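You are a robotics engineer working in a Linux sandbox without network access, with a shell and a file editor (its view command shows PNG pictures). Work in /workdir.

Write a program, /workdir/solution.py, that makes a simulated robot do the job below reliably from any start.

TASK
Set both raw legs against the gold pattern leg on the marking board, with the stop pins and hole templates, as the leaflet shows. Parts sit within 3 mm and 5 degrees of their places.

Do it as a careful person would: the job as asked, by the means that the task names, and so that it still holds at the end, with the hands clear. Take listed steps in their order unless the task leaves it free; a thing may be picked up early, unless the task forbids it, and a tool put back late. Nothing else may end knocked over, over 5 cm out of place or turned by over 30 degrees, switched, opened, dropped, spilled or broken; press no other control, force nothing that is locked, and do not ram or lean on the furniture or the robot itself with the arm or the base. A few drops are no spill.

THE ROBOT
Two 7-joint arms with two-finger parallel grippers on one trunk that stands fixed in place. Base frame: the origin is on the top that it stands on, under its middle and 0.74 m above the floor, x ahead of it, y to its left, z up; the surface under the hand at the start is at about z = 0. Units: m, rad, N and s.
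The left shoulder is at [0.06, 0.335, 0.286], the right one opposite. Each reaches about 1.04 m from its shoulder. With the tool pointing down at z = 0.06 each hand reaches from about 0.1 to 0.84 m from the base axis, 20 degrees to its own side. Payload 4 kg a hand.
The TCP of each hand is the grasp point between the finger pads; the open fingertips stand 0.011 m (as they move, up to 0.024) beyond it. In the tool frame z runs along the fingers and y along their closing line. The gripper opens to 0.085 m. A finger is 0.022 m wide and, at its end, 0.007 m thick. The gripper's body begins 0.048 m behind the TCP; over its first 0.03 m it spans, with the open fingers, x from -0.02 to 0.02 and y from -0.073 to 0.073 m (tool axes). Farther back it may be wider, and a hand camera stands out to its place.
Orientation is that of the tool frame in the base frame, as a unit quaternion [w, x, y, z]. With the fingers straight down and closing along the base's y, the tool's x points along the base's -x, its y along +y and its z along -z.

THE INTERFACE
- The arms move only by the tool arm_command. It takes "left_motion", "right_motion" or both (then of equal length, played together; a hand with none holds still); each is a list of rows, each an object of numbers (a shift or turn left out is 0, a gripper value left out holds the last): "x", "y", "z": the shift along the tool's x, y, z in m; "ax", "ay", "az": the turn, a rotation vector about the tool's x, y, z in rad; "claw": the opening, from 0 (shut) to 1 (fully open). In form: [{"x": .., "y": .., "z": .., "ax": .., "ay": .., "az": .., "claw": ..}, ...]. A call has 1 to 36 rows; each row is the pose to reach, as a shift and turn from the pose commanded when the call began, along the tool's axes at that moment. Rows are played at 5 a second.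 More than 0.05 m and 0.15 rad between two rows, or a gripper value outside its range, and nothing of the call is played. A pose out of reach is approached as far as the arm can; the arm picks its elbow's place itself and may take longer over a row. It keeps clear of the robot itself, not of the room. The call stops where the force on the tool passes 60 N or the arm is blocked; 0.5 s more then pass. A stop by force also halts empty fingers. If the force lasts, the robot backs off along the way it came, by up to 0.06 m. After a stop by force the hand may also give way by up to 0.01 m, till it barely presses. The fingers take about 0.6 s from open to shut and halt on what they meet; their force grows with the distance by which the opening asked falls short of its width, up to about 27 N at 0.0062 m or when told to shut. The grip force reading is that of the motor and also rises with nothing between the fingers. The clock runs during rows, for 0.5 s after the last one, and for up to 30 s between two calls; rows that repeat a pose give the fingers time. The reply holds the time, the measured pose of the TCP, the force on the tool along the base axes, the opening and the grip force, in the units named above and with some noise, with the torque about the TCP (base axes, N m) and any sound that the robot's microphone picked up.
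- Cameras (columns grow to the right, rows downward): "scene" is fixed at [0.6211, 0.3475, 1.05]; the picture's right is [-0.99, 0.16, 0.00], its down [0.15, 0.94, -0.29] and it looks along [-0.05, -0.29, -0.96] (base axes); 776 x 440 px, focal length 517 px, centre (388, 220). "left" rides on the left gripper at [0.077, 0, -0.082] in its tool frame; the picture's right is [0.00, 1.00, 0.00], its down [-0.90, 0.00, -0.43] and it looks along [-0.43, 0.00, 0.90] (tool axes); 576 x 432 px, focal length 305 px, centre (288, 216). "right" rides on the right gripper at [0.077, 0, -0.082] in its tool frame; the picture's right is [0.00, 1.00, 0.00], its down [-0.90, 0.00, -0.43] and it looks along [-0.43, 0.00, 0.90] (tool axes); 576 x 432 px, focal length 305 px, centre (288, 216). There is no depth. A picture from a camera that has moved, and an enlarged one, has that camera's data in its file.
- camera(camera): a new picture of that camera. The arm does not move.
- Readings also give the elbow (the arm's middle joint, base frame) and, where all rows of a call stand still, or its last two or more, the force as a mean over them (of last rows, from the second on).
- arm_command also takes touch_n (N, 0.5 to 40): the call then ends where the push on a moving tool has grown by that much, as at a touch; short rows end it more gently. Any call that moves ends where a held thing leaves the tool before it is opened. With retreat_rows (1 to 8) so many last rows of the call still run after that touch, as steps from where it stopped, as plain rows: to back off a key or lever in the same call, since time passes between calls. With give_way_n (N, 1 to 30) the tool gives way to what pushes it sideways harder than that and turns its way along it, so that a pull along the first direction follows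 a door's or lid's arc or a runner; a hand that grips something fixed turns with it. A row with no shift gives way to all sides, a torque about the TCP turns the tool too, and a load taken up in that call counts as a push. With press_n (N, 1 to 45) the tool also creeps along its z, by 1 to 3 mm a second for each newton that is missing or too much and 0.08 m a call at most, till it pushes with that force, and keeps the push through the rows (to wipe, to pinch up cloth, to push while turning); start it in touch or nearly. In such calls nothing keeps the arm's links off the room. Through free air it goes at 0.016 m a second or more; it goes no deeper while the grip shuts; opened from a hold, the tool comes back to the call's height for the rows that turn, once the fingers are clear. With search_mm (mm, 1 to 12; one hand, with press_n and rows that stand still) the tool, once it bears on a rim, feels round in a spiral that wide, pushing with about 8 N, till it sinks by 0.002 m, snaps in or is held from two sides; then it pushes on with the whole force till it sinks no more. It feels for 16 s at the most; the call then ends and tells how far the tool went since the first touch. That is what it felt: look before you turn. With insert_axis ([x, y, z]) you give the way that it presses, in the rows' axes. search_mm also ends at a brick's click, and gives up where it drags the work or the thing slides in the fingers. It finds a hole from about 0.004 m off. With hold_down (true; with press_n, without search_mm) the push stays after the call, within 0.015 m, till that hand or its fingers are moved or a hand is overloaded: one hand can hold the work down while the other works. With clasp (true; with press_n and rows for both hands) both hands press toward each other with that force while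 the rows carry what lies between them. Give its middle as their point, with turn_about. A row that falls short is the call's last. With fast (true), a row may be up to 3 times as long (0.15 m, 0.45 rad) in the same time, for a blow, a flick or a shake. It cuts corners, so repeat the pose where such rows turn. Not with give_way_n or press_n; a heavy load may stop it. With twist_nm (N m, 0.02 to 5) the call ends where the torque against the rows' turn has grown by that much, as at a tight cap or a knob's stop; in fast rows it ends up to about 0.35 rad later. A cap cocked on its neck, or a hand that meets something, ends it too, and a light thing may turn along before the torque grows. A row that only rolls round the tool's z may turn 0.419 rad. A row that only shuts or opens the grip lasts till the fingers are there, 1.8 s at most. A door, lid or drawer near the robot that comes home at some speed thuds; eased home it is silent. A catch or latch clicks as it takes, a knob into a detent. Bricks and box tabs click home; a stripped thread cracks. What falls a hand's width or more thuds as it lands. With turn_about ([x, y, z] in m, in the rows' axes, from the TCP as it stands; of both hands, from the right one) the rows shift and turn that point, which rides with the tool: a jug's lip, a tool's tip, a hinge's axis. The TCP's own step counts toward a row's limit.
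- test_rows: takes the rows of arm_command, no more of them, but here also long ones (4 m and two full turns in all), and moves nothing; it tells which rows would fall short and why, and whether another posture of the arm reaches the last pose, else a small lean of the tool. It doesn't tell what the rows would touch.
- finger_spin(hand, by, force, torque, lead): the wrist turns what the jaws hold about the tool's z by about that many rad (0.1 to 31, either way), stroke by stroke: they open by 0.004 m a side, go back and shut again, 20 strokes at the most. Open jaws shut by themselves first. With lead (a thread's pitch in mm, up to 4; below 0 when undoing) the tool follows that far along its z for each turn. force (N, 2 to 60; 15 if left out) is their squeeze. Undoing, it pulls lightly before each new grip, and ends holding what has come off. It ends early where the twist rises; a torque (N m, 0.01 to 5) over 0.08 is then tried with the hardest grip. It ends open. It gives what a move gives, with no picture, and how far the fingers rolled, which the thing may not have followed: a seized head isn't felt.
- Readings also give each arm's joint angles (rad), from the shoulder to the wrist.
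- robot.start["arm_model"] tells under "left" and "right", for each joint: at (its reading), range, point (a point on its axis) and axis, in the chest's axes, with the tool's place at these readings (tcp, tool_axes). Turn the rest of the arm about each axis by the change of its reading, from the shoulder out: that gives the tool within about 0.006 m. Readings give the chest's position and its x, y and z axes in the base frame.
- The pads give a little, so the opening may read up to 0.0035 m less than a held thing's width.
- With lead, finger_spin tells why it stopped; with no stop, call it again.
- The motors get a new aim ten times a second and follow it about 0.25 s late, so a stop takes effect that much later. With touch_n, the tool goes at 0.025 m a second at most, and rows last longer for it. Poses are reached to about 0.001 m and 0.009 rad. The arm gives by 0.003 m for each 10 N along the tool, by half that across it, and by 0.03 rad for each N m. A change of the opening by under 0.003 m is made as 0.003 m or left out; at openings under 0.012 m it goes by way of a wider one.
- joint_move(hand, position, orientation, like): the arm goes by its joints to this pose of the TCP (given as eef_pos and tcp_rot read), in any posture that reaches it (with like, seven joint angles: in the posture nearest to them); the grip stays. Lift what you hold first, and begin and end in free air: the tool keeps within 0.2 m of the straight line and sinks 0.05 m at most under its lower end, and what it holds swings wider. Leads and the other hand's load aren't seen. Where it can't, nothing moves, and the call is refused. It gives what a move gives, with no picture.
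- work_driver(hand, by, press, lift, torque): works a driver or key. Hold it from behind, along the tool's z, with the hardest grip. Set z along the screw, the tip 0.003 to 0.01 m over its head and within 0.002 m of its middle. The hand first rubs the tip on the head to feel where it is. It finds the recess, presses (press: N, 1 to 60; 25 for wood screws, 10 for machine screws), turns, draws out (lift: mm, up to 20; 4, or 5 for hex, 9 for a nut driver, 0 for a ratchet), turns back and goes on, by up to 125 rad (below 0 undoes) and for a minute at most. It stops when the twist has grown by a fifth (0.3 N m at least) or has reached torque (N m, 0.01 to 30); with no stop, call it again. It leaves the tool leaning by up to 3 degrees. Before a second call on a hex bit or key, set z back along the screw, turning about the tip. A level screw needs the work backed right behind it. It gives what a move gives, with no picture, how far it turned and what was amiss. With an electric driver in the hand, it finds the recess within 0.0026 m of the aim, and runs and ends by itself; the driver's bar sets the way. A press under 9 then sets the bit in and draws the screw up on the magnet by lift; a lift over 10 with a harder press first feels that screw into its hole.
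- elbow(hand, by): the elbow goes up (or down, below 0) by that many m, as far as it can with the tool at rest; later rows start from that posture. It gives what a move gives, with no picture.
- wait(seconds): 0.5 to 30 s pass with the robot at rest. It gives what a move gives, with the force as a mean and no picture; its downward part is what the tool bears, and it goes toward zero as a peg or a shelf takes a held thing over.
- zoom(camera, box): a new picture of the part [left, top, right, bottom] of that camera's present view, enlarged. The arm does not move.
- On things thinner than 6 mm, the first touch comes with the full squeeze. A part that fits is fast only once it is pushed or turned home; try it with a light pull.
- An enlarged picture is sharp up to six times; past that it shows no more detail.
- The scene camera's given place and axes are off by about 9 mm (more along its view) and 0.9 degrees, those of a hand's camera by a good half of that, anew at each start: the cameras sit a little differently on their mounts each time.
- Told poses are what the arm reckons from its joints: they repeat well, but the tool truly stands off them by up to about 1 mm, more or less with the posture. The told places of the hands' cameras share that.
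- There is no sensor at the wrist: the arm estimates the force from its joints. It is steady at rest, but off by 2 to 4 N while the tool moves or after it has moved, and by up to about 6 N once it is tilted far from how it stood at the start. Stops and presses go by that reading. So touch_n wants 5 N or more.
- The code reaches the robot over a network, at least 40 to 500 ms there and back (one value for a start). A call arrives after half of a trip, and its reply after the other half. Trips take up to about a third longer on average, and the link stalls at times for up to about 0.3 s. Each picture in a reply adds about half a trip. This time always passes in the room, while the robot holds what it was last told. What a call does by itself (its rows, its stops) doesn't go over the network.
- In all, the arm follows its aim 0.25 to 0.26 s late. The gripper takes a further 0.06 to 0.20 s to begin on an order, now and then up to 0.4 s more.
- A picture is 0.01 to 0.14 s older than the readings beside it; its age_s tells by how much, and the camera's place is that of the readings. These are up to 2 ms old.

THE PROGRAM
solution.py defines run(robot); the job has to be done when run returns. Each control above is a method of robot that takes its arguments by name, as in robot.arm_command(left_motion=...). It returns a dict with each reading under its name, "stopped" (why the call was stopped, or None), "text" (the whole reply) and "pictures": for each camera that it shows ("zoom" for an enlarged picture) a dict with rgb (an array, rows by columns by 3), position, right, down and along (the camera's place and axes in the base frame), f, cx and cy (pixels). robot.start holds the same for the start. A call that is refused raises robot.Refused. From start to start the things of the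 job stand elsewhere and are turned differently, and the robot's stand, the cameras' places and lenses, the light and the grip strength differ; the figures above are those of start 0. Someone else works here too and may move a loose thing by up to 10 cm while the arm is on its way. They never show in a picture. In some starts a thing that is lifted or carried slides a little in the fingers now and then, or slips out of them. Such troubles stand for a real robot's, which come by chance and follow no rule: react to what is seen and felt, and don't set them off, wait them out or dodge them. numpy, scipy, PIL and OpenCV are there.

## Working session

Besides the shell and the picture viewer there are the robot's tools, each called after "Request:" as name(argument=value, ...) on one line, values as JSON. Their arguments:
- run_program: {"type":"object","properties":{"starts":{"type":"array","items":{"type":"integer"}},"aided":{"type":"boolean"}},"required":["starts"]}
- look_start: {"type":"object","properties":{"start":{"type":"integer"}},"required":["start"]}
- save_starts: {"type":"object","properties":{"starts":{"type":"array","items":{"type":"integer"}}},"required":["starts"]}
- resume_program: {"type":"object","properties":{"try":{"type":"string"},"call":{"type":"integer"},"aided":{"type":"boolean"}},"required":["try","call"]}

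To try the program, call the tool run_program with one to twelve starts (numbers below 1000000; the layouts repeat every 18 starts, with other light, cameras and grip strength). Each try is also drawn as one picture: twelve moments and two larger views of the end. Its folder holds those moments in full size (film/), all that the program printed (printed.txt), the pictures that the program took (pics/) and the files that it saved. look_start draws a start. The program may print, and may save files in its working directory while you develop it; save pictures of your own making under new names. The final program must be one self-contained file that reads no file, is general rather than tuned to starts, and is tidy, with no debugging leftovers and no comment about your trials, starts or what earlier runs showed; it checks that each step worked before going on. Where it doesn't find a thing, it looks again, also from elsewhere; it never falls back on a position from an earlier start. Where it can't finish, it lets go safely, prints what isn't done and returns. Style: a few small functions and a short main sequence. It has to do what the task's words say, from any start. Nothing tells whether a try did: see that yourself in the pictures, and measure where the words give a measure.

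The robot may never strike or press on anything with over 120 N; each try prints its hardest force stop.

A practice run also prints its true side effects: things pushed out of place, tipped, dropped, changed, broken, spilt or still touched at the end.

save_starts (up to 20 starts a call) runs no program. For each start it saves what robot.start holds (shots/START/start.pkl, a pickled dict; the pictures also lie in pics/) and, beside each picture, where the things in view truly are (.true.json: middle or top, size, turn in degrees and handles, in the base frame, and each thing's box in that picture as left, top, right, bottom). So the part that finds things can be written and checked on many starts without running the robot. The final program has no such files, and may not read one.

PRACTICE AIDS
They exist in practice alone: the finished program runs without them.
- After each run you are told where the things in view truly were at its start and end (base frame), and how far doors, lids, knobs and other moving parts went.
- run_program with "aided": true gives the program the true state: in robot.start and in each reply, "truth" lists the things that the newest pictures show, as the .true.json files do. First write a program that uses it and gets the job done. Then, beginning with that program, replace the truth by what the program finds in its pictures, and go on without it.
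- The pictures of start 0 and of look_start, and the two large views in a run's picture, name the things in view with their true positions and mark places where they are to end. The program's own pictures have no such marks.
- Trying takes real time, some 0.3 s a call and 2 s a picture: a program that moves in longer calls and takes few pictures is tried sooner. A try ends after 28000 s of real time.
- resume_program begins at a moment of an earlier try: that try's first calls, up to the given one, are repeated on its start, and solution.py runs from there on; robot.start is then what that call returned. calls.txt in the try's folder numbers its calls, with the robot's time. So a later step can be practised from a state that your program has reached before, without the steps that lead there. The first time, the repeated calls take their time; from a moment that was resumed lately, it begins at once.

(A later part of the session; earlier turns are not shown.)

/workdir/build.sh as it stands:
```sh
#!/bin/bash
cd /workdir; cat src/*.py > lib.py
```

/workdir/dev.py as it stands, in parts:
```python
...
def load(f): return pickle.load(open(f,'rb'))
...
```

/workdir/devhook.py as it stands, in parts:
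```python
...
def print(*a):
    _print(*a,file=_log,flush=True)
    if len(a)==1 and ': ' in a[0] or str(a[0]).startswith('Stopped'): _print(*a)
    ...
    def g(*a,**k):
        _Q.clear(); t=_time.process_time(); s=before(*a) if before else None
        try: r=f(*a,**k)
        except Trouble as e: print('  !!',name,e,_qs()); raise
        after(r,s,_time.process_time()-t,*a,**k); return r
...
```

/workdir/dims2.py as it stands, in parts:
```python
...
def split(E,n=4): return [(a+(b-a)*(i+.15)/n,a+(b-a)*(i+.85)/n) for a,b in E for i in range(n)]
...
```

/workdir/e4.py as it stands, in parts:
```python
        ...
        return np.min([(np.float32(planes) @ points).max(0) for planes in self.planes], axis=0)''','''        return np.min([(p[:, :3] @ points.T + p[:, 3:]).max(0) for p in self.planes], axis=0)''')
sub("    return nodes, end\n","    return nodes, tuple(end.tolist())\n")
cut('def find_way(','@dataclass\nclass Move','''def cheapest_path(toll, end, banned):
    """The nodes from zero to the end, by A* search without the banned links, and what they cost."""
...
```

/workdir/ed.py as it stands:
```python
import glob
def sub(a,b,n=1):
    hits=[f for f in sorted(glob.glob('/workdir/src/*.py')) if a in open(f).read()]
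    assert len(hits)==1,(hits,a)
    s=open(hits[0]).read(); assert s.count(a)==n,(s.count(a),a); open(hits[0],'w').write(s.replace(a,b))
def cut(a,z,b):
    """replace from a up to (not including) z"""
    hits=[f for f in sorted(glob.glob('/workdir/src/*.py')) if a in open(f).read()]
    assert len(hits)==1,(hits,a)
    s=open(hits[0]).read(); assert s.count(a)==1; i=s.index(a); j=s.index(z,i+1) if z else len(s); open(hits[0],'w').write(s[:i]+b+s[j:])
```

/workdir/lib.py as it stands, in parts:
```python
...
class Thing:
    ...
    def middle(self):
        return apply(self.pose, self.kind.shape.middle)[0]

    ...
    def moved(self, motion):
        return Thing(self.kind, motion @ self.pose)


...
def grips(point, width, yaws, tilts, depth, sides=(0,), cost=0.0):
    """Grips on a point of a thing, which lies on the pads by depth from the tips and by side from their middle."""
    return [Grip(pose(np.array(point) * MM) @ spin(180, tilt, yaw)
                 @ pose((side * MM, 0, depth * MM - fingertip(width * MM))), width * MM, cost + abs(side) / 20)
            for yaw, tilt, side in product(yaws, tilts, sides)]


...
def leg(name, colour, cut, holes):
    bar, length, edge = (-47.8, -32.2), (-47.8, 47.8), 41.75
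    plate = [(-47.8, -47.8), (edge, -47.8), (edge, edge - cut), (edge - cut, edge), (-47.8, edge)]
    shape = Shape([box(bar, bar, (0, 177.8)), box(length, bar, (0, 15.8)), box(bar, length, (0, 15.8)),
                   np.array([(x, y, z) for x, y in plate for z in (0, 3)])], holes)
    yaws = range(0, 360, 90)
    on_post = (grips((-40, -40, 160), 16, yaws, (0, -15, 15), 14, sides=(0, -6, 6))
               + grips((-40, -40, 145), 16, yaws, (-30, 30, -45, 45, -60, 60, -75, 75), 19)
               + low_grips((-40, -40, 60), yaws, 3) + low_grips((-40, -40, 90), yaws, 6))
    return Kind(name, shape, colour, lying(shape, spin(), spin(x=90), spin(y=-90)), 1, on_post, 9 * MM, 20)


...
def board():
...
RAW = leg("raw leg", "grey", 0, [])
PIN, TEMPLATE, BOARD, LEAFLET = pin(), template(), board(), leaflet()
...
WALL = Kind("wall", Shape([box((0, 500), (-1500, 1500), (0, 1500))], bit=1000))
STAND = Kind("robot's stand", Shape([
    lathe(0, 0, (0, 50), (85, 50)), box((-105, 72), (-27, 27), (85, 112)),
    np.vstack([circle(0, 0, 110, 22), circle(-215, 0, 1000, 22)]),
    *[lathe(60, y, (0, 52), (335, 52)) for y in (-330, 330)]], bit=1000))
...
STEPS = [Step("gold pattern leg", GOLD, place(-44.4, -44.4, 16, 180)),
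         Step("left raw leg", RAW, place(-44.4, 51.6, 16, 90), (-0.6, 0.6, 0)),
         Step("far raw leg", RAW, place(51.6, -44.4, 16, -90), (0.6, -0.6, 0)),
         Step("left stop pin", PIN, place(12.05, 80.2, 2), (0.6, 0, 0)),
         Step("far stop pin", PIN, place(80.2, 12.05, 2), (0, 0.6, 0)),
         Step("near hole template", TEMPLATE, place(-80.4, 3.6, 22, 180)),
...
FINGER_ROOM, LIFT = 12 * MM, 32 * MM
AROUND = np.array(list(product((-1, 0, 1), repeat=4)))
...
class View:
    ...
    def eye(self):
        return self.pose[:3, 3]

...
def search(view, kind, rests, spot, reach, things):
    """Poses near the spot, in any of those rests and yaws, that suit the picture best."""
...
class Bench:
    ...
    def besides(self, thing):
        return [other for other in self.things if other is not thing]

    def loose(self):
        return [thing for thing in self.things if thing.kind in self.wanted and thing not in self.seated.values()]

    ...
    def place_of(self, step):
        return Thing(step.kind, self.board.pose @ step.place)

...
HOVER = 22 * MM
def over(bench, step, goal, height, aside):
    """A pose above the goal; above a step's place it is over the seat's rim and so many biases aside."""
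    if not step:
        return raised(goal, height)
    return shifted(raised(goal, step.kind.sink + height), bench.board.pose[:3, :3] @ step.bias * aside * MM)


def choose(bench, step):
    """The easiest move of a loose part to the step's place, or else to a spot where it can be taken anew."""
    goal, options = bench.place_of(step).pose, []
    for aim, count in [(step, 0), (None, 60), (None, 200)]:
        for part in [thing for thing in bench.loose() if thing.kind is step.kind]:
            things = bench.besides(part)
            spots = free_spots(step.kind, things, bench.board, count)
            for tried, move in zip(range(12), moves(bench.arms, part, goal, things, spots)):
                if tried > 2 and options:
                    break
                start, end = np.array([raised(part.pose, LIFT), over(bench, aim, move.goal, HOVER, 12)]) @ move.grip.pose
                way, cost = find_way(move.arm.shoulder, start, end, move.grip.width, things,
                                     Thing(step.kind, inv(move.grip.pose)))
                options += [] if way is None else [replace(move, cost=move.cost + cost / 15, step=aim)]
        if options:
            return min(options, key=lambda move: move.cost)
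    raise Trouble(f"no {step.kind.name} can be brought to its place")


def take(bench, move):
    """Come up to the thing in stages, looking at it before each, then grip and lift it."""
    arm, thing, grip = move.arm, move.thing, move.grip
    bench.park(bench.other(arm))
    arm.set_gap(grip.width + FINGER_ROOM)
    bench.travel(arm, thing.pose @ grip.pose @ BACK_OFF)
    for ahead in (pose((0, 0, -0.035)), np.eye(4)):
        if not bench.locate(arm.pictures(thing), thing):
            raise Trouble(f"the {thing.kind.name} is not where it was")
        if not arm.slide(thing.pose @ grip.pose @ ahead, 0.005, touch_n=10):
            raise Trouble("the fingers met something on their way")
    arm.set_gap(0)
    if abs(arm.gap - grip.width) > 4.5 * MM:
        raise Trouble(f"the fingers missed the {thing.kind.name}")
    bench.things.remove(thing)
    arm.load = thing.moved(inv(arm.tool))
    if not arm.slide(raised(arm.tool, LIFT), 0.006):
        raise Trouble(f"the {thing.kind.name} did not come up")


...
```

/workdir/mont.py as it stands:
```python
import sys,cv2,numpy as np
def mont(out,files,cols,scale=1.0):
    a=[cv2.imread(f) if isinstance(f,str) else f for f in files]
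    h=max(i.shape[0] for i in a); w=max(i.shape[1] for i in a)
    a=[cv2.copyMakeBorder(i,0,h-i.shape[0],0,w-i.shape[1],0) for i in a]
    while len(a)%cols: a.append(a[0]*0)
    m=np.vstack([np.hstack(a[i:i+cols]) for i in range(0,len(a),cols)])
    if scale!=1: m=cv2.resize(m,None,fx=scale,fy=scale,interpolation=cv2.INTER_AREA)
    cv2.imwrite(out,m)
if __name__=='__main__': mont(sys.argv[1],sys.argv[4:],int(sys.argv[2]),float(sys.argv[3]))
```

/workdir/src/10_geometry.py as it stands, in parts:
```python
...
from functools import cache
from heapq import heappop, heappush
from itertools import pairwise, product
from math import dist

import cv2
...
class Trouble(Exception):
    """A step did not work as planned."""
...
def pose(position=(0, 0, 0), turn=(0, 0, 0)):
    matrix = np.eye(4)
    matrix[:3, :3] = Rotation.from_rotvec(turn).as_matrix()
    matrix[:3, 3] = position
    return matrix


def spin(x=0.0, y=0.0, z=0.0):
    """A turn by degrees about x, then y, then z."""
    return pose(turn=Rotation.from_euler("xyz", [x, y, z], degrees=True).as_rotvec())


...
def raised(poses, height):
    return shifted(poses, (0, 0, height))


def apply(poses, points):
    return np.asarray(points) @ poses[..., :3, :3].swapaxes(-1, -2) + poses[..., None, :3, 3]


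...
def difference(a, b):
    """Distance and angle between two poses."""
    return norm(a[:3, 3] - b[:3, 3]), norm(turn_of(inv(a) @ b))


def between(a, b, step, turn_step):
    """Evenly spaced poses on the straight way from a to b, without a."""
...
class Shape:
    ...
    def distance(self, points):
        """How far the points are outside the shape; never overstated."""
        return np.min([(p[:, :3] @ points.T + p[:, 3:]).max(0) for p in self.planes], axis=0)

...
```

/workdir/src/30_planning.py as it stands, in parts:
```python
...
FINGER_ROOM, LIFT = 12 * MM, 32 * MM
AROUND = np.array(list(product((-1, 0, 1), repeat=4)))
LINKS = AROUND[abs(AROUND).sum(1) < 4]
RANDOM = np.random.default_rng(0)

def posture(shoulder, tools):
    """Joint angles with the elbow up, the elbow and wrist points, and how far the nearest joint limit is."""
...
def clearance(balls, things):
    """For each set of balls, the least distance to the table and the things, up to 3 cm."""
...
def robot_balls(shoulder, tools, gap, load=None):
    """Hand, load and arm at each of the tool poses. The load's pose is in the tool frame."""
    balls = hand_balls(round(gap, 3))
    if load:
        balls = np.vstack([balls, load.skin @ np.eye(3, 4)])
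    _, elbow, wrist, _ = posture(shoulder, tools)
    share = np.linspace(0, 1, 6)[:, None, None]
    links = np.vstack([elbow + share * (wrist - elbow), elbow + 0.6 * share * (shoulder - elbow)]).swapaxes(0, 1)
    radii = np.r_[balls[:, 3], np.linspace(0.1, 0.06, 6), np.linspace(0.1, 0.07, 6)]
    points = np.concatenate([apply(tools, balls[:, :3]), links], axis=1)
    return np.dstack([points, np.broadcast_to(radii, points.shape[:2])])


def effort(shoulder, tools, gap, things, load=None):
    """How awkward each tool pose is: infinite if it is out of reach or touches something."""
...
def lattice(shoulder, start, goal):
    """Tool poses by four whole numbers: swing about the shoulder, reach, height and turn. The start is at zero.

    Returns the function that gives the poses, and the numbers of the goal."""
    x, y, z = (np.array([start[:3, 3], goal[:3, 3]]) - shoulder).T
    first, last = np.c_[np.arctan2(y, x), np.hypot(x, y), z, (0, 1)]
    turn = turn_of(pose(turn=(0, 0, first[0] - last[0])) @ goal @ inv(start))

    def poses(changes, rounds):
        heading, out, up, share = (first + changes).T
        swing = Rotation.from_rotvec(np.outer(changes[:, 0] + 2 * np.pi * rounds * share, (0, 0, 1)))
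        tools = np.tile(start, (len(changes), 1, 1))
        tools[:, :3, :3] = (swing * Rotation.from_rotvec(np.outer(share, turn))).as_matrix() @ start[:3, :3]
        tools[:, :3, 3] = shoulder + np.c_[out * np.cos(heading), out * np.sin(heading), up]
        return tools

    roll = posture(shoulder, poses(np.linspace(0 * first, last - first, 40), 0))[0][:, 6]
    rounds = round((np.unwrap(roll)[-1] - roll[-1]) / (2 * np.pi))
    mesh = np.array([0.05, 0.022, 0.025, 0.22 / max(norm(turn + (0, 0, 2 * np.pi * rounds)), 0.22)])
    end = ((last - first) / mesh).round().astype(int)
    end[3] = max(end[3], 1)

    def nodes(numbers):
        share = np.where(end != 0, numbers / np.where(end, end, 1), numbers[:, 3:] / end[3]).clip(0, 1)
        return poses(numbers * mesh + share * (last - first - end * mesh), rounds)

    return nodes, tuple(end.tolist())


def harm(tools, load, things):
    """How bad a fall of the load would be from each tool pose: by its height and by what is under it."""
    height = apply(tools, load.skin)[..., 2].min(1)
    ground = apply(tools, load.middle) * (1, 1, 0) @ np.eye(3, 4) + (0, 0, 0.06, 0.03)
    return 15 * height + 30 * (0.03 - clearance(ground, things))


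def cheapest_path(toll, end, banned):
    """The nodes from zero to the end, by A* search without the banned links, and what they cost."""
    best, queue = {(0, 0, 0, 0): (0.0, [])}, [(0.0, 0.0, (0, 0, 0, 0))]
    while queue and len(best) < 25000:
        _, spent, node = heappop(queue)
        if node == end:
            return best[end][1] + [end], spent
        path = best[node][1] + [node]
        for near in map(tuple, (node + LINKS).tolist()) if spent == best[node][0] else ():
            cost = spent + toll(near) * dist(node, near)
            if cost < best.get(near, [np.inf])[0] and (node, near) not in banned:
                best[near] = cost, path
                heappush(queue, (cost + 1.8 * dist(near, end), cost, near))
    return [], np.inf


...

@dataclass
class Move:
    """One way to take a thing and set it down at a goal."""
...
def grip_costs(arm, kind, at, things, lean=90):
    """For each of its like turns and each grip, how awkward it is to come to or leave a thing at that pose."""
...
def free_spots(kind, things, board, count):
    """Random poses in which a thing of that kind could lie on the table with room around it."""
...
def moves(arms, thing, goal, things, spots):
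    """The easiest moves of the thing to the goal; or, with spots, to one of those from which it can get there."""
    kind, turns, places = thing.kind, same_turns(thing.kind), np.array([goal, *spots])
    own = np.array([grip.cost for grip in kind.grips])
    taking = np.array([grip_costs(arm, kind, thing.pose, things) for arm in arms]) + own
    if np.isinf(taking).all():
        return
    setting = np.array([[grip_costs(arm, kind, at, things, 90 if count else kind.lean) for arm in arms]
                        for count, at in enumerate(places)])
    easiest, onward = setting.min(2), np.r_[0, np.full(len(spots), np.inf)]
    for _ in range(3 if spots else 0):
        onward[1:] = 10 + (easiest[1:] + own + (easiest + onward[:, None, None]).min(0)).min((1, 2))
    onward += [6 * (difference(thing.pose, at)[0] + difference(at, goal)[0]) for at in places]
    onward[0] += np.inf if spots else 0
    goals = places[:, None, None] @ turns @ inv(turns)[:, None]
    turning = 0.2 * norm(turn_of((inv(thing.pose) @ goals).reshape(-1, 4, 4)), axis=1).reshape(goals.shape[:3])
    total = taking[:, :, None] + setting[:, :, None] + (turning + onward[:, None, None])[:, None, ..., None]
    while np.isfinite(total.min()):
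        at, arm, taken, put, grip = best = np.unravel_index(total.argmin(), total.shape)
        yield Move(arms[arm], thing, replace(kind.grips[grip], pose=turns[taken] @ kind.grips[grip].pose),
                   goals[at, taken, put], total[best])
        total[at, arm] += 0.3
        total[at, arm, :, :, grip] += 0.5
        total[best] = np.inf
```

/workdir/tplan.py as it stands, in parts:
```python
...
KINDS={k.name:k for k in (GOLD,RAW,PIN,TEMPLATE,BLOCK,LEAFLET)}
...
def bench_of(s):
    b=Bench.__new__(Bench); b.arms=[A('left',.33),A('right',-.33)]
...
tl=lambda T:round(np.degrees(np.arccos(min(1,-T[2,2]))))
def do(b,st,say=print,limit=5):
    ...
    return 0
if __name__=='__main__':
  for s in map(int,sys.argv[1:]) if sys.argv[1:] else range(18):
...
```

```bash
cd /workdir && cat > e5.py <<'EOF'
from ed import *
sub("    return nodes, tuple(end.tolist())\n","    return nodes, end\n")
cut('def cheapest_path(','@dataclass\nclass Move','''def cheapest_path(tolls, toll_of, first, last, limit):
    """The cheapest chain of cells of the array from first to last, by A* search. Unknown tolls are asked for."""
    def cells(indices):
        return np.transpose(np.unravel_index(indices, tolls.shape))

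    flat, links = tolls.reshape(-1), LINKS @ tolls.strides // tolls.itemsize
    start, goal = np.ravel_multi_index(np.transpose([first, last]), tolls.shape)
    spent, before, front = np.full(flat.size, np.inf), np.zeros(flat.size, int), np.array([start])
    spent[start] = asked = 0
    while len(front) and asked < 50000:
        ahead = norm(cells(front) - last, axis=1)
        outlook = spent[front] + 2.2 * ahead
        if outlook.min() >= min(spent[goal], limit):
            break
        now, front = np.split(front[outlook.argsort()], [2 + len(front) // 30])
        near = now[:, None] + links
        fresh = np.unique(near[np.isnan(flat[near])])
        flat[fresh], asked = toll_of(cells(fresh)) if len(fresh) else 0, asked + len(fresh)
        costs = spent[now, None] + flat[near] * norm(LINKS, axis=1)
        better = np.argwhere(costs < spent[near])
        better = tuple(better[np.argsort(-costs[tuple(better.T)])].T)
        spent[near[better]], before[near[better]] = costs[better], now[better[0]]
        front = np.union1d(front, near[better])
    path = [goal]
    while path[0] != start and np.isfinite(spent[goal]):
        path.insert(0, before[path[0]])
    return cells(path), spent[goal]


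def find_way(shoulder, start, goal, gap, things, load=None, limit=np.inf):
    """Poses from start to goal that keep clear of the things, closer together where it is tight, and their cost."""
    nodes, end = lattice(shoulder, start, goal)
    origin = (12, 12, 2, 1) - np.minimum(end, 0)
    tolls = np.pad(np.full(abs(end) + (23, 23, 13, 1), np.nan), 1, constant_values=np.inf)

    def toll_of(cells):
        tools = nodes(cells - origin)
        costs = effort(shoulder, tools, gap, things, load)
        return 0.3 + costs + 5 * costs**2 + (harm(tools, load, things) if load else 0)

    cramped, blocked = np.isinf(effort(shoulder, np.array([start, goal]), gap, things, load))
    for _ in range(0 if blocked else 12):
        path, cost = cheapest_path(tolls, toll_of, origin, origin + end, limit)
        if np.isinf(cost):
            break
        stretches = [between(a, b, 0.008, 0.04) for a, b in pairwise(nodes(path - origin))]
        costs = [effort(shoulder, stretch, gap, things, load) for stretch in stretches]
        bad = [k for k in range(int(cramped), len(costs)) if np.isinf(costs[k]).any()]
        if not bad:
            way = np.vstack(stretches)
            return way[(np.hstack(costs) > 0.6) | (np.arange(len(way))[::-1] % 3 == 0)], cost
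        tolls[tuple(path[max(bad[0], 1)])] = np.inf
    return None, np.inf


''')
sub('from math import dist\n','')
sub('from heapq import heappop, heappush\n','')
sub('''AROUND = np.array(list(product((-1, 0, 1), repeat=4)))
LINKS = AROUND[abs(AROUND).sum(1) < 4]
''','''LINKS = np.array([link for link in product((-1, 0, 1), repeat=4) if 0 < norm(link) < 2])
''')
cut('def choose(','def take(','''def choose(bench, step):
    """The easiest move of a loose part to the step's place, or else to a spot where it can be taken anew."""
    goal, parts = bench.place_of(step).pose, [thing for thing in bench.loose() if thing.kind is step.kind]
    for aim, count in [(step, 0), (None, 60), (None, 200)]:
        spots, best, least = free_spots(step.kind, bench.things, bench.board, count), None, np.inf
        options = [move for part in parts for move in islice(moves(bench.arms, part, goal, bench.besides(part), spots), 8)]
        for tried, move in enumerate(sorted(options, key=lambda move: move.cost)):
            start, end = np.array([raised(move.thing.pose, LIFT), over(bench, aim, move.goal, HOVER, 12)]) @ move.grip.pose
            _, cost = find_way(move.arm.shoulder, start, end, move.grip.width, bench.besides(move.thing),
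                               Thing(step.kind, inv(move.grip.pose)), 15 * (least - move.cost))
            if move.cost + cost / 15 < least:
                best, least = replace(move, step=aim), move.cost + cost / 15
        if best:
            return best
    raise Trouble(f"no {step.kind.name} can be brought to its place")


''')
sub('for tried, move in enumerate(sorted(options, key=lambda move: move.cost)):','for move in sorted(options, key=lambda move: move.cost):')
sub('from itertools import pairwise','from itertools import islice, pairwise')
EOF
python3 e5.py; ./build.sh; export OMP_NUM_THREADS=1 OPENBLAS_NUM_THREADS=1; timeout 400 python3 -u -m cProfile -o v/prof tplan.py 12 0; python3 -c "
import pstats; pstats.Stats('v/prof').sort_stats('tottime').print_stats(12)" | cut -c1-150 | tail -20
```

```text
== layout 12 [0.351 0.016]
   gold pattern leg     direct right cost 2.9 tilt 0/0 w16 way (12, 46, 22) t 0.1
   left raw leg         direct left  cost 5.4 tilt 0/0 w16 way (26, 47, 43) t 0.9
   far raw leg          direct left  cost 7.8 tilt 0/0 w16 way (29, 47, 48) t 0.2
   left stop pin        direct left  cost 4.0 tilt 0/0 w16 way (20, 58, 54) t 1.6
   far stop pin         direct left  cost 5.1 tilt 0/0 w16 way (24, 63, 58) t 1.5
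   near hole template   direct right cost 5.9 tilt 0/0 w41 way (27, 54, 67) t 1.2
   right hole template  detour left  cost 20.5 tilt 15/15 w41 way (37, 52, 45) t 3.6
   right hole template  direct right cost 5.1 tilt 0/0 w41 way (22, 54, 43) t 0.3
== layout 0 [0.556 0.005]
   gold pattern leg     direct left  cost 3.6 tilt 15/15 w16 way (12, 47, 21) t 0.1
   left raw leg         NONE t 2
   far raw leg          NONE t 26
   left stop pin        direct right cost 3.7 tilt 0/0 w16 way (16, 38, 26) t 1.6
   far stop pin         direct right cost 5.2 tilt 15/15 w16 way (35, 138, 72) t 4.9
   near hole template   direct right cost 4.5 tilt 0/0 w41 way (15, 54, 18) t 0.2
   right hole template  direct right cost 10.2 tilt 15/15 w41 way (25, 54, 50) t 4.7
         25713480 function calls (25698210 primitive calls) in 53.420 seconds

   Ordered by: internal time
   List reduced from 2367 to 12 due to restriction <12>

   ncalls  tottime  percall  cumtime  percall filename:lineno(function)
    75964    7.491    0.000   10.889    0.000 /workdir/lib.py:126(distance)
    22334    6.150    0.000   25.597    0.001 /workdir/lib.py:348(clearance)
  1396827    5.584    0.000    5.584    0.000 {method 'reduce' of 'numpy.ufunc' objects}
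   374231    4.879    0.000    5.058    0.000 /workdir/lib.py:49(apply)
    54464    3.007    0.000    3.007    0.000 {built-in method numpy._core._multiarray_umath._unique_hash}
      377    2.139    0.006   38.231    0.101 /workdir/lib.py:421(cheapest_path)
    30483    1.941    0.000    7.002    0.000 /workdir/lib.py:301(posture)
     4893    1.353    0.000   15.777    0.003 /workdir/lib.py:414(harm)
     5318    0.900    0.000    1.264    0.000 /workdir/lib.py:393(poses)
   277268    0.862    0.000    0.862    0.000 {method 'nonzero' of 'numpy.ndarray' objects}
```

```bash
cd /workdir && cat > t7.py <<'EOF'
from tplan import *
b=bench_of(0); do(b,STEPS[0])
st=STEPS[1]; goal=b.place_of(st).pose
for p in [t for t in b.loose() if t.kind is RAW]:
    th=b.besides(p)
    for arm in b.arms:
        c=grip_costs(arm,RAW,p.pose,th)[0]; print(p.middle.round(3),arm.side,[(tl(p.pose@g.pose),round(x,1)) for g,x in zip(RAW.grips,c) if np.isfinite(x)])
        c=grip_costs(arm,RAW,goal,th,20)[0]; print('  goal',[(tl(goal@g.pose),round(x,1)) for g,x in zip(RAW.grips,c) if np.isfinite(x)])
    spots=free_spots(RAW,b.things,b.board,60)
    for m in islice(moves(b.arms,p,goal,th,spots),8):
        s,e=np.array([raised(m.thing.pose,LIFT),over(b,None,m.goal,HOVER,12)])@m.grip.pose
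        t=time.time(); w,c=find_way(m.arm.shoulder,s,e,m.grip.width,th,Thing(RAW,inv(m.grip.pose)))
        print(m.arm.side,m.goal[:3,3].round(3),m.goal[2,2].round(),round(m.cost,1),c,lattice(m.arm.shoulder,s,e)[1],effort(m.arm.shoulder,np.array([s,e]),m.grip.width,th,Thing(RAW,inv(m.grip.pose))),round(time.time()-t,1))
EOF
export OMP_NUM_THREADS=1 OPENBLAS_NUM_THREADS=1; python3 t7.py
```

```text
   gold pattern leg     direct left  cost 3.6 tilt 15/15 w16 way (12, 47, 21) t 0.1
[ 0.805 -0.06   0.089] left [(45, np.float64(2.1)), (60, np.float64(3.2)), (45, np.float64(2.1)), (60, np.float64(3.2)), (30, np.float64(1.8)), (30, np.float64(1.7)), (45, np.float64(2.2)), (45, np.float64(3.6)), (30, np.float64(1.9)), (30, np.float64(1.8)), (45, np.float64(2.2)), (45, np.float64(2.2))]
  goal []
[ 0.805 -0.06   0.089] right [(30, np.float64(2.2)), (45, np.float64(2.2)), (60, np.float64(3.4)), (30, np.float64(2.1)), (45, np.float64(2.2)), (60, np.float64(3.4)), (30, np.float64(1.7)), (30, np.float64(1.5)), (45, np.float64(2.2)), (45, np.float64(3.7)), (30, np.float64(1.7)), (30, np.float64(1.5)), (45, np.float64(2.3)), (45, np.float64(2.3))]
  goal []
[ 0.965 -0.093  0.089] left []
  goal []
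[ 0.965 -0.093  0.089] right []
  goal []
```

```bash
cd /workdir && cat > t7.py <<'EOF'
from tplan import *
b=bench_of(0); do(b,STEPS[0])
st=STEPS[1]; goal=b.place_of(st).pose
for arm in b.arms:
  for g in RAW.grips[:36]:
    T=goal@g.pose
    sl=posture(arm.shoulder,T[None])[3][0]
    r=[(t.kind.name[:6],round(1000*float(clearance(robot_balls(arm.shoulder,T[None],0.016),[t])[0]),1)) for t in b.things]
    r=[x for x in r if x[1]<20]
    if sl>0 and min([x[1] for x in r]+[9])>-1: print(arm.side,tl(T),T[:3,0].round(2),round(sl,2),r)
EOF
export OMP_NUM_THREADS=1 OPENBLAS_NUM_THREADS=1; python3 t7.py
```

```text
   gold pattern leg     direct left  cost 3.6 tilt 15/15 w16 way (12, 47, 21) t 0.1
left 0 [1. 0. 0.] 0.66 [("robot'", -0.2), ('gold p', 0.2)]
left 0 [1. 0. 0.] 0.67 [("robot'", 1.3), ('gold p', 0.2)]
left 15 [0.97 0.   0.26] 0.71 [("robot'", 16.3), ('gold p', 0.2)]
left 15 [0.97 0.   0.26] 0.7 [("robot'", 17.1), ('gold p', 0.2)]
left 15 [0.97 0.   0.26] 0.72 [("robot'", 15.4), ('gold p', 0.2)]
left 15 [ 0.97 -0.   -0.26] 0.22 [('gold p', 0.2)]
left 15 [ 0.97 -0.   -0.26] 0.24 [("robot'", 19.0), ('gold p', 0.2)]
left 15 [ 0.97 -0.   -0.26] 0.2 [('gold p', 0.5)]
left 0 [-1.  0. -0.] 0.17 [("robot'", -0.2), ('gold p', 0.2)]
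left 0 [-1.  0. -0.] 0.18 [("robot'", 1.3), ('gold p', 0.2)]
left 15 [-0.97  0.    0.26] 0.11 [('gold p', 0.2)]
left 15 [-0.97  0.    0.26] 0.11 [('gold p', 0.5)]
left 15 [-0.97  0.    0.26] 0.11 [("robot'", 19.0), ('gold p', 0.2)]
left 15 [-0.97  0.   -0.26] 0.36 [("robot'", 16.3), ('gold p', 0.2)]
left 15 [-0.97  0.   -0.26] 0.35 [("robot'", 15.4), ('gold p', 0.2)]
left 15 [-0.97  0.   -0.26] 0.37 [("robot'", 17.1), ('gold p', 0.2)]
right 0 [1. 0. 0.] 0.63 [("robot'", 0.7), ('gold p', 0.2)]
right 0 [1. 0. 0.] 0.65 [("robot'", -0.9), ('gold p', 0.2)]
right 0 [1. 0. 0.] 0.62 [("robot'", 2.2), ('gold p', 3.2)]
right 15 [0.97 0.   0.26] 0.74 [("robot'", 13.7), ('gold p', 0.2)]
right 15 [0.97 0.   0.26] 0.73 [("robot'", 14.6), ('gold p', 0.2)]
right 15 [0.97 0.   0.26] 0.75 [("robot'", 12.8), ('gold p', 0.2)]
right 15 [ 0.97 -0.   -0.26] 0.18 [('gold p', 0.2)]
right 15 [ 0.97 -0.   -0.26] 0.2 [('gold p', 0.2)]
right 15 [ 0.97 -0.   -0.26] 0.15 [('gold p', 0.5)]
right 0 [-1.  0. -0.] 0.2 [("robot'", 0.7), ('gold p', 0.2)]
right 0 [-1.  0. -0.] 0.19 [("robot'", 2.2), ('gold p', 3.2)]
right 0 [-1.  0. -0.] 0.2 [("robot'", -0.9), ('gold p', 0.2)]
right 15 [-0.97  0.    0.26] 0.14 [('gold p', 0.2)]
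right 15 [-0.97  0.    0.26] 0.14 [('gold p', 0.5)]
right 15 [-0.97  0.    0.26] 0.14 [('gold p', 0.2)]
right 15 [-0.97  0.   -0.26] 0.39 [("robot'", 13.7), ('gold p', 0.2)]
right 15 [-0.97  0.   -0.26] 0.38 [("robot'", 12.8), ('gold p', 0.2)]
right 15 [-0.97  0.   -0.26] 0.4 [("robot'", 14.6), ('gold p', 0.2)]
```

```bash
cd /workdir && cat > e6.py <<'EOF'
from ed import *
sub("elbow + 0.6 * share * (shoulder - elbow)","elbow + 0.45 * share * (shoulder - elbow)")
sub("np.linspace(0.1, 0.06, 6), np.linspace(0.1, 0.07, 6)]","np.linspace(0.1, 0.06, 6), np.linspace(0.1, 0.08, 6)]")
sub('''grips((-40, -40, 160), 16, yaws, (0, -15, 15), 14, sides=(0, -6, 6))
''','''grips((-40, -40, 160), 16, yaws, [0], 14, sides=(0, -6, 6))
               + grips((-40, -40, 160), 16, yaws, (-15, 15), 14, sides=(0, -10, 10))
''')
EOF
python3 e6.py; ./build.sh; export OMP_NUM_THREADS=1 OPENBLAS_NUM_THREADS=1; (timeout 550 python3 -u tplan.py 0 5 7 9 1 2 3 4 8 > v/a.txt 2>&1 &  timeout 550 python3 -u tplan.py 6 15 16 17 10 11 13 14 > v/b.txt 2>&1; wait); cat v/a.txt v/b.txt | cut -c1-100
```

```text
== layout 0 [0.556 0.005]
   gold pattern leg     direct left  cost 3.0 tilt 0/0 w16 way (12, 46, 20) t 0.1
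   left raw leg         detour left  cost 21.4 tilt 45/45 w16 way (20, 31, 22) t 2.8
   left raw leg         direct left  cost 5.6 tilt 0/0 w16 way (24, 47, 26) t 0.1
   far raw leg          detour left  cost 26.3 tilt 60/60 w16 way (34, 51, 51) t 1.0
   far raw leg          direct left  cost 5.5 tilt 0/0 w16 way (13, 47, 19) t 0.1
   left stop pin        direct left  cost 3.7 tilt 0/0 w16 way (19, 63, 31) t 0.4
   far stop pin         direct right cost 4.2 tilt 0/0 w16 way (22, 61, 44) t 0.6
   near hole template   direct right cost 4.5 tilt 0/0 w41 way (14, 54, 17) t 0.1
   right hole template  direct right cost 5.1 tilt 15/15 w41 way (21, 54, 34) t 0.4
== layout 5 [ 0.508 -0.043]
   gold pattern leg     direct left  cost 3.3 tilt 0/0 w16 way (23, 47, 29) t 0.2
   left raw leg         direct left  cost 7.4 tilt 15/15 w16 way (17, 46, 24) t 0.2
   far raw leg          detour right cost 22.7 tilt 45/45 w16 way (22, 31, 24) t 2.0
   far raw leg          direct left  cost 5.8 tilt 0/0 w16 way (22, 72, 48) t 0.8
   left stop pin        direct right cost 3.5 tilt 0/0 w16 way (13, 63, 24) t 0.2
   far stop pin         direct right cost 4.3 tilt 0/0 w16 way (28, 38, 41) t 0.5
   near hole template   direct right cost 5.2 tilt 0/0 w41 way (22, 54, 28) t 0.1
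   right hole template  direct right cost 11.0 tilt 0/0 w41 way (28, 54, 56) t 0.8
== layout 7 [ 0.303 -0.028]
   gold pattern leg     direct right cost 3.6 tilt 0/0 w16 way (29, 47, 42) t 0.3
   left raw leg         direct right cost 5.1 tilt 15/15 w16 way (20, 47, 37) t 0.8
   far raw leg          direct left  cost 7.1 tilt 0/0 w16 way (31, 46, 41) t 0.5
   left stop pin        direct left  cost 3.9 tilt 0/0 w16 way (25, 38, 42) t 0.7
   far stop pin         direct left  cost 4.4 tilt 15/15 w16 way (20, 62, 38) t 0.2
   near hole template   direct right cost 6.8 tilt 15/15 w41 way (57, 53, 83) t 5.5
   right hole template  detour right cost 19.5 tilt 30/30 w18 way (22, 31, 39) t 0.7
   right hole template  direct left  cost 3.4 tilt 0/0 w41 way (9, 54, 14) t 0.1
== layout 9 [0.35  0.011]
   gold pattern leg     direct right cost 3.1 tilt 0/0 w16 way (14, 47, 26) t 0.1
   left raw leg         direct right cost 5.6 tilt 0/0 w16 way (31, 47, 44) t 1.6
   far raw leg          direct left  cost 6.0 tilt 15/15 w16 way (19, 47, 38) t 0.1
   left stop pin        direct left  cost 4.3 tilt 0/0 w16 way (29, 38, 49) t 0.9
   far stop pin         detour left  cost 25.3 tilt 0/0 w56 way (10, 31, 10) t 1.2
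   far stop pin         direct left  cost 9.8 tilt 45/45 w16 way (32, 64, 49) t 15.7
   near hole template   direct right cost 6.0 tilt 0/0 w41 way (47, 54, 64) t 3.6
   right hole template  direct left  cost 6.7 tilt 30/30 w41 way (25, 54, 33) t 0.2
== layout 1 [0.337 0.018]
   gold pattern leg     direct left  cost 2.9 tilt 0/0 w16 way (12, 46, 22) t 0.2
   left raw leg         direct right cost 5.1 tilt 15/15 w16 way (18, 47, 31) t 0.2
   far raw leg          direct left  cost 6.0 tilt 15/15 w16 way (24, 47, 46) t 0.6
   left stop pin        direct left  cost 4.3 tilt 15/15 w16 way (28, 62, 49) t 0.8
   far stop pin         direct left  cost 4.7 tilt 15/15 w16 way (24, 62, 42) t 0.3
   near hole template   direct right cost 5.9 tilt 0/0 w41 way (41, 54, 70) t 12.2
   right hole template  direct right cost 6.0 tilt 15/15 w41 way (26, 54, 49) t 0.5
== layout 2 [ 0.313 -0.171]
   gold pattern leg     direct right cost 3.4 tilt 15/15 w16 way (16, 47, 30) t 0.2
   left raw leg         direct left  cost 5.1 tilt 15/15 w16 way (20, 47, 34) t 0.5
   far raw leg          direct right cost 7.1 tilt 15/15 w16 way (30, 47, 41) t 0.4
   left stop pin        direct left  cost 5.1 tilt 15/15 w16 way (27, 38, 42) t 0.8
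   far stop pin         direct right cost 4.5 tilt 15/15 w16 way (27, 37, 46) t 0.3
   near hole template   detour right cost 22.3 tilt 0/0 w41 way (37, 52, 56) t 0.7
   near hole template   direct left  cost 5.7 tilt 0/0 w41 way (46, 54, 55) t 2.5
== layout 3 [ 0.354 -0.114]
   gold pattern leg     direct left  cost 4.0 tilt 15/15 w16 way (17, 47, 26) t 0.3
   left raw leg         direct right cost 5.0 tilt 15/15 w16 way (12, 47, 24) t 0.1
   left stop pin        direct left  cost 3.6 tilt 0/0 w16 way (18, 59, 37) t 0.4
   far stop pin         direct left  cost 4.8 tilt 30/30 w16 way (21, 37, 27) t 0.2
   near hole template   direct right cost 7.2 tilt 15/15 w41 way (52, 54, 109) t 3.0
   right hole template  direct right cost 7.4 tilt 45/45 w41 way (18, 53, 53) t 0.3
== layout 4 [ 0.346 -0.158]
   gold pattern leg     direct right cost 3.6 tilt 0/0 w16 way (22, 47, 38) t 0.3
   left raw leg         direct right cost 5.3 tilt 0/0 w16 way (27, 47, 38) t 1.0
   far raw leg          direct left  cost 6.3 tilt 15/15 w16 way (22, 47, 39) t 0.2
   left stop pin        direct left  cost 4.1 tilt 15/15 w16 way (20, 37, 35) t 0.3
   far stop pin         direct left  cost 4.1 tilt 15/15 w16 way (21, 62, 34) t 0.2
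   near hole template   detour right cost 19.7 tilt 15/15 w41 way (12, 31, 11) t 21.2
   near hole template   direct right cost 6.6 tilt 0/0 w41 way (58, 54, 93) t 4.8
   right hole template  detour right cost 22.2 tilt 30/30 w41 way (25, 32, 32) t 0.7
   right hole template  direct right cost 5.6 tilt 0/0 w41 way (27, 54, 48) t 0.9
== layout 8 [ 0.346 -0.043]
   gold pattern leg     direct right cost 3.7 tilt 0/0 w16 way (20, 47, 37) t 0.2
   left raw leg         direct right cost 5.0 tilt 15/15 w16 way (24, 47, 31) t 0.4
   far raw leg          direct left  cost 6.9 tilt 15/15 w16 way (25, 47, 41) t 0.1
   left stop pin        direct left  cost 3.7 tilt 0/0 w16 way (19, 38, 35) t 0.4
   far stop pin         direct left  cost 3.4 tilt 0/0 w16 way (14, 63, 26) t 0.1
   near hole template   direct left  cost 5.0 tilt 0/0 w41 way (39, 54, 45) t 0.6
   right hole template  direct right cost 8.1 tilt 45/45 w41 way (26, 53, 53) t 0.2
== layout 6 [ 0.292 -0.148]
   gold pattern leg     direct right cost 4.0 tilt 0/0 w16 way (32, 47, 51) t 0.7
   left raw leg         direct left  cost 4.9 tilt 15/15 w16 way (15, 47, 24) t 0.4
   far raw leg          direct right cost 6.1 tilt 15/15 w16 way (22, 47, 33) t 0.3
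   left stop pin        direct left  cost 5.5 tilt 30/30 w16 way (27, 39, 40) t 0.6
   far stop pin         direct left  cost 5.1 tilt 30/30 w16 way (22, 62, 35) t 0.4
   near hole template   detour right cost 20.5 tilt 15/15 w18 way (43, 31, 54) t 2.4
   near hole template   direct left  cost 4.4 tilt 0/0 w41 way (41, 54, 53) t 1.9
   right hole template  detour right cost 21.2 tilt 30/30 w41 way (20, 31, 23) t 0.7
   right hole template  direct right cost 5.5 tilt 0/0 w41 way (26, 54, 52) t 0.4
== layout 15 [ 0.344 -0.243]
   gold pattern leg     direct right cost 3.2 tilt 15/15 w16 way (20, 47, 32) t 0.1
   left raw leg         direct left  cost 4.8 tilt 15/15 w16 way (11, 47, 21) t 0.1
   far raw leg          direct right cost 7.1 tilt 15/15 w16 way (32, 47, 46) t 0.5
   left stop pin        direct left  cost 4.9 tilt 30/30 w16 way (24, 59, 39) t 0.6
   far stop pin         detour left  cost 27.6 tilt 0/0 w16 way (20, 56, 35) t 1.1
   far stop pin         direct left  cost 7.8 tilt 45/45 w16 way (18, 46, 34) t 0.3
   near hole template   detour right cost 20.7 tilt 0/0 w18 way (45, 53, 60) t 2.2
   near hole template   direct left  cost 4.9 tilt 0/0 w41 way (30, 54, 37) t 0.7
   right hole template  direct right cost 5.8 tilt 0/0 w41 way (31, 54, 52) t 1.2
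== layout 16 [ 0.34  -0.073]
   gold pattern leg     direct right cost 3.3 tilt 0/0 w16 way (17, 46, 32) t 0.1
   left raw leg         direct left  cost 5.0 tilt 15/15 w16 way (33, 47, 38) t 0.7
   far raw leg          direct right cost 7.3 tilt 15/15 w16 way (34, 47, 44) t 0.9
   left stop pin        direct left  cost 4.3 tilt 15/15 w16 way (25, 37, 35) t 0.3
   far stop pin         direct left  cost 10.8 tilt 15/75 w16 way (22, 60, 48) t 3.2
   near hole template   direct right cost 6.5 tilt 0/0 w41 way (56, 54, 74) t 3.1
   right hole template  direct right cost 6.1 tilt 15/15 w41 way (34, 54, 54) t 2.4
== layout 17 [ 0.362 -0.195]
   gold pattern leg     direct right cost 3.5 tilt 0/0 w16 way (22, 47, 36) t 0.3
   left raw leg         direct right cost 4.9 tilt 15/15 w16 way (22, 47, 34) t 0.6
   far raw leg          direct left  cost 7.0 tilt 0/0 w16 way (23, 46, 34) t 0.2
   left stop pin        direct right cost 4.0 tilt 15/15 w16 way (23, 37, 40) t 0.3
   far stop pin         direct right cost 8.8 tilt 45/45 w16 way (35, 42, 55) t 0.9
   near hole template   detour right cost 19.5 tilt 15/15 w41 way (10, 30, 8) t 21.7
   near hole template   detour right cost 19.4 tilt 15/15 w41 way (22, 31, 17) t 21.6
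   near hole template   direct right cost 5.7 tilt 0/0 w41 way (48, 54, 90) t 6.3
   right hole template  direct right cost 6.3 tilt 15/15 w41 way (34, 54, 55) t 0.9
== layout 10 [0.317 0.101]
   gold pattern leg     direct right cost 3.2 tilt 0/0 w16 way (14, 47, 23) t 0.1
   left raw leg         direct left  cost 5.3 tilt 0/0 w16 way (17, 47, 35) t 0.4
   far raw leg          direct right cost 7.5 tilt 15/15 w16 way (27, 47, 50) t 1.2
   left stop pin        direct right cost 4.4 tilt 15/15 w16 way (22, 62, 46) t 0.7
   far stop pin         direct left  cost 4.8 tilt 0/0 w16 way (36, 38, 46) t 0.5
   near hole template   direct left  cost 5.9 tilt 0/0 w41 way (26, 54, 47) t 7.8
   right hole template  direct left  cost 5.5 tilt 15/15 w41 way (32, 54, 34) t 0.2
== layout 11 [ 0.283 -0.24 ]
   gold pattern leg     direct right cost 3.6 tilt 15/15 w16 way (17, 47, 34) t 0.1
   left raw leg         direct left  cost 5.7 tilt 0/0 w16 way (32, 47, 37) t 2.8
   far raw leg          direct right cost 7.6 tilt 15/15 w16 way (34, 47, 50) t 0.8
   left stop pin        direct left  cost 5.0 tilt 30/30 w16 way (19, 37, 35) t 0.5
   far stop pin         direct left  cost 4.3 tilt 15/15 w16 way (28, 132, 57) t 0.4
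   near hole template   detour right cost 20.5 tilt 0/0 w41 way (37, 78, 72) t 2.2
   near hole template   direct left  cost 4.8 tilt 0/0 w41 way (42, 54, 45) t 1.4
   right hole template  direct right cost 6.7 tilt 30/30 w41 way (42, 54, 71) t 2.1
== layout 13 [ 0.339 -0.198]
   gold pattern leg     direct right cost 3.7 tilt 0/0 w16 way (29, 47, 44) t 0.3
   left raw leg         direct right cost 5.1 tilt 15/15 w16 way (18, 47, 32) t 0.2
   far raw leg          direct right cost 5.5 tilt 15/15 w16 way (13, 47, 30) t 0.2
   left stop pin        direct left  cost 4.1 tilt 15/15 w16 way (24, 37, 38) t 0.4
   far stop pin         direct left  cost 4.6 tilt 30/30 w16 way (16, 37, 25) t 0.3
   near hole template   detour right cost 22.1 tilt 30/30 w18 way (19, 31, 25) t 1.3
   near hole template   direct left  cost 6.5 tilt 30/30 w41 way (23, 54, 46) t 0.3
   right hole template  direct right cost 4.9 tilt 0/0 w41 way (16, 54, 35) t 0.2
== layout 14 [ 0.371 -0.134]
   gold pattern leg     direct right cost 3.2 tilt 0/0 w16 way (18, 46, 31) t 0.1
   left raw leg         direct left  cost 5.1 tilt 15/15 w16 way (21, 46, 32) t 0.8
   far raw leg          direct left  cost 6.6 tilt 15/15 w16 way (28, 47, 46) t 0.5
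   left stop pin        direct left  cost 4.1 tilt 15/15 w16 way (26, 37, 39) t 0.4
   far stop pin         direct left  cost 5.0 tilt 15/15 w16 way (23, 62, 37) t 0.2
   near hole template   detour left  cost 18.7 tilt 15/15 w18 way (5, 29, 5) t 20.4
   near hole template   detour left  cost 18.4 tilt 15/15 w18 way (17, 31, 22) t 41.1
   near hole template   direct left  cost 4.3 tilt 0/0 w41 way (42, 54, 36) t 0.5
   right hole template  direct right cost 6.3 tilt 0/0 w41 way (37, 54, 57) t 1.1
```

```bash
cd /workdir && cat > e7.py <<'EOF'
from ed import *
sub("[6 * (difference(thing.pose, at)[0] + difference(at, goal)[0]) for at in places]","[4 * difference(thing.pose, at)[0] + 10 * difference(at, goal)[0] for at in places]")
EOF
python3 e7.py; ./build.sh
cat > tfall.py <<'EOF'
from tplan import *
import sys
rng=np.random.default_rng(int(sys.argv[1])); N=int(sys.argv[2]); which=eval(sys.argv[3])
def room(th,things):
    a=clearance((th.skin+(0,0,1e-4))@np.eye(3,4),things)
    return min([a]+[th.kind.shape.distance(apply(inv(th.pose),o.skin)).min() for o in things if o.kind not in (WALL,STAND)])
def fallen(b,part,st):
    oth=b.besides(part); k=st.kind
    while True:
        g=b.place_of(st).middle; u=rng.random()
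        p=g+rng.normal(0,0.05,3) if u<0.4 else g+(part.middle-g)*rng.random()+rng.normal(0,0.05,3)
        r=rng.integers(1 if k is not TEMPLATE else 0,len(k.rests)); rest=k.rests[r]
        if k is TEMPLATE and r>3 and rng.random()<0.7: continue
        th=Thing(k,spin(z=rng.uniform(0,360))@rest); th=th.moved(pose((p-th.middle)*(1,1,0)))
        for z in (0,0.016,0.019):
            t=th.moved(pose((0,0,z+1e-4)))
            if room(t,oth)>0: break
        else: continue
        under=np.r_[t.middle[:2],z-0.001,0][None]
        if z and clearance(under,oth)>0: continue
        if k is PIN and rng.random()<0.6:
            d=np.cross(t.pose[:3,2],(0,0,1))*rng.choice([-1,1])*0.001
            for i in range(60):
                n=t.moved(pose(d))
                if room(n,oth)<=0: break
                if z and clearance(np.r_[n.middle[:2],z-0.001,0][None],oth)>0: break
                t=n
        return t,r
for n in range(N):
    s=rng.integers(18); i=rng.choice(which); b=bench_of(s); ok=True
    for st in STEPS[:i+1]:
        c=[p for p in b.loose() if p.kind is st.kind]
        if not c: ok=False; break
        part=c[rng.integers(len(c))]
        if st is not STEPS[i]: part.pose=b.place_of(st).pose; b.seated[st]=part
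    if not ok: continue
    t,r=fallen(b,part,st); part.pose=t.pose
    rest=[p for p in b.loose() if p.kind is st.kind and p is not part]
    lo=b.loose; b.loose=lambda: [p for p in lo() if p not in rest]
    P=part.pose.copy(); loc=apply(inv(b.board.pose),part.middle)[0]*1000; out=[]; t0=time.time()
    k=do(b,st,lambda *a: out.append(' '.join(map(str,a))))
    print('L%d %-20s rest %d at %s moves %d t %.0f'%(s,st.name,r,loc.round(),k,time.time()-t0),'FAIL' if not k else '', '' if k and k<4 else '\n'+'\n'.join(out),flush=True)
    if not k: pickle.dump((s,i,P,[(x.kind.name,x.pose) for x in b.things if x is not part]),open('v/fail_%s_%d.pk'%(sys.argv[1],n),'wb'))
EOF
export OMP_NUM_THREADS=1 OPENBLAS_NUM_THREADS=1; (timeout 550 python3 -u tfall.py 1 50 [0,1,2] > v/a.txt 2>&1 &  timeout 550 python3 -u tfall.py 2 90 [3,4,5,6] > v/b.txt 2>&1; wait); cat v/a.txt v/b.txt | cut -c1-100 | awk '/FAIL|^   /{print;next}{n++; m[$(NF-2)]++} END{print n; for(k in m)print k,m[k]}'
```

```text
L0 left raw leg         rest 2 at [ 27. 237.  48.] moves 0 t 1 FAIL 
   left raw leg         NONE t 1
L1 left raw leg         rest 2 at [-51.  98.  48.] moves 0 t 3 FAIL 
   left raw leg         NONE t 3
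L4 far raw leg          rest 1 at [  8. -57.  64.] moves 0 t 8 FAIL 
   far raw leg          detour left  cost 37.4 tilt 0/0 w16 way (25, 48, 38) t 0.7
   far raw leg          NONE t 7
L15 left raw leg         rest 1 at [ -7. -46.  64.] moves 0 t 1 FAIL 
   left raw leg         NONE t 1
L6 far raw leg          rest 2 at [ 76. -50.  64.] moves 0 t 1 FAIL 
   far raw leg          NONE t 1
L0 far raw leg          rest 1 at [115. 238.  48.] moves 0 t 0 FAIL 
   far raw leg          NONE t 0
L15 far stop pin         rest 1 at [53. 61. 24.] moves 0 t 0 FAIL 
   far stop pin         NONE t 0
   right hole template  detour right cost 58.5 tilt 45/45 w41 way (24, 56, 33) t 10.4
   right hole template  detour right cost 43.5 tilt 45/45 w41 way (33, 43, 46) t 1.0
   right hole template  detour right cost 38.0 tilt 0/0 w41 way (5, 28, 5) t 0.7
   right hole template  detour right cost 25.7 tilt 45/45 w41 way (22, 43, 18) t 2.5
   right hole template  direct left  cost 4.9 tilt 15/15 w41 way (33, 53, 46) t 0.4
L9 left stop pin        rest 1 at [ 50. 139.   8.] moves 0 t 0 FAIL 
   left stop pin        NONE t 0
L9 left stop pin        rest 1 at [148.   9.   8.] moves 0 t 0 FAIL 
   left stop pin        NONE t 0
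   right hole template  detour left  cost 59.6 tilt 0/0 w41 way (16, 51, 19) t 0.8
   right hole template  detour left  cost 55.9 tilt 0/0 w41 way (12, 32, 24) t 0.8
   right hole template  detour right cost 41.6 tilt 45/45 w41 way (18, 42, 17) t 0.7
   right hole template  detour right cost 24.5 tilt 45/45 w41 way (16, 41, 17) t 0.8
   right hole template  direct left  cost 4.2 tilt 0/0 w41 way (20, 54, 42) t 0.3
   near hole template   detour left  cost 55.3 tilt 15/15 w41 way (11, 48, 19) t 0.7
   near hole template   detour left  cost 41.4 tilt 45/45 w41 way (30, 41, 24) t 0.9
   near hole template   detour left  cost 24.5 tilt 45/45 w41 way (17, 40, 15) t 0.7
   near hole template   direct left  cost 4.4 tilt 15/15 w41 way (23, 54, 33) t 0.4
L7 far stop pin         rest 1 at [ 32. -58.  27.] moves 0 t 0 FAIL 
   far stop pin         NONE t 0
   near hole template   detour right cost 46.0 tilt 45/45 w41 way (52, 61, 81) t 3.3
   near hole template   detour left  cost 38.9 tilt 15/15 w41 way (15, 31, 15) t 9.0
   near hole template   detour right cost 24.9 tilt 45/45 w41 way (18, 42, 19) t 0.8
   near hole template   direct left  cost 5.1 tilt 0/0 w41 way (31, 54, 45) t 1.0
L0 left stop pin        rest 1 at [13. 65. 24.] moves 0 t 0 FAIL 
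   left stop pin        NONE t 0
L11 far stop pin         rest 1 at [ 83. -23.  27.] moves 0 t 0 FAIL 
   far stop pin         NONE t 0
L6 left stop pin        rest 1 at [ -46. -135.    8.] moves 0 t 0 FAIL 
   left stop pin        NONE t 0
L17 left stop pin        rest 1 at [ -64. -133.    8.] moves 0 t 0 FAIL 
   left stop pin        NONE t 0
   near hole template   detour right cost 47.1 tilt 45/45 w41 way (41, 42, 53) t 1.1
   near hole template   detour right cost 37.8 tilt 0/0 w41 way (8, 30, 8) t 11.7
   near hole template   detour left  cost 25.2 tilt 45/45 w41 way (17, 45, 21) t 0.7
   near hole template   direct left  cost 4.5 tilt 0/0 w41 way (45, 54, 52) t 2.8
116
1 32
2 64
3 15
4 3
5 2
```

```bash
cd /workdir && cat > vfail.py <<'EOF'
from tplan import *
import glob
from mont import mont
K2=dict(KINDS,**{k.name:k for k in (BOARD,WALL,STAND)})
def top(things,part,c,r=0.2,n=400):
    im=np.full((n,n,3),255,'u1')
    px=lambda P:np.c_[(c[1]-P[:,1])/r*n/2+n/2,(c[0]-P[:,0])/r*n/2+n/2]
    for t in things+[part]:
        if t.kind is WALL: continue
        for pc in t.kind.shape.pieces:
            h=cv2.convexHull(px(apply(t.pose,pc)).astype('f4')).astype(int)
            cv2.polylines(im,[h],True,(0,0,255) if t is part else (0,0,0),1,cv2.LINE_AA)
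    return im
if __name__=='__main__':
  ims=[]
  for f in sorted(glob.glob('v/fail_*.pk')):
    s,i,P,th=pickle.load(open(f,'rb')); part=Thing(STEPS[i].kind,P); th=[Thing(K2[k],p) for k,p in th]
    im=top(th,part,part.middle,0.25 if i<3 else 0.12,300); cv2.putText(im,'L%d %s %s'%(s,f[7:-3],(part.middle*1000).round()),(2,12),0,0.4,(255,0,0)); ims.append(im)
  mont('v/a.png',ims,5)
EOF
python3 vfail.py
```

```text
(no output)
```

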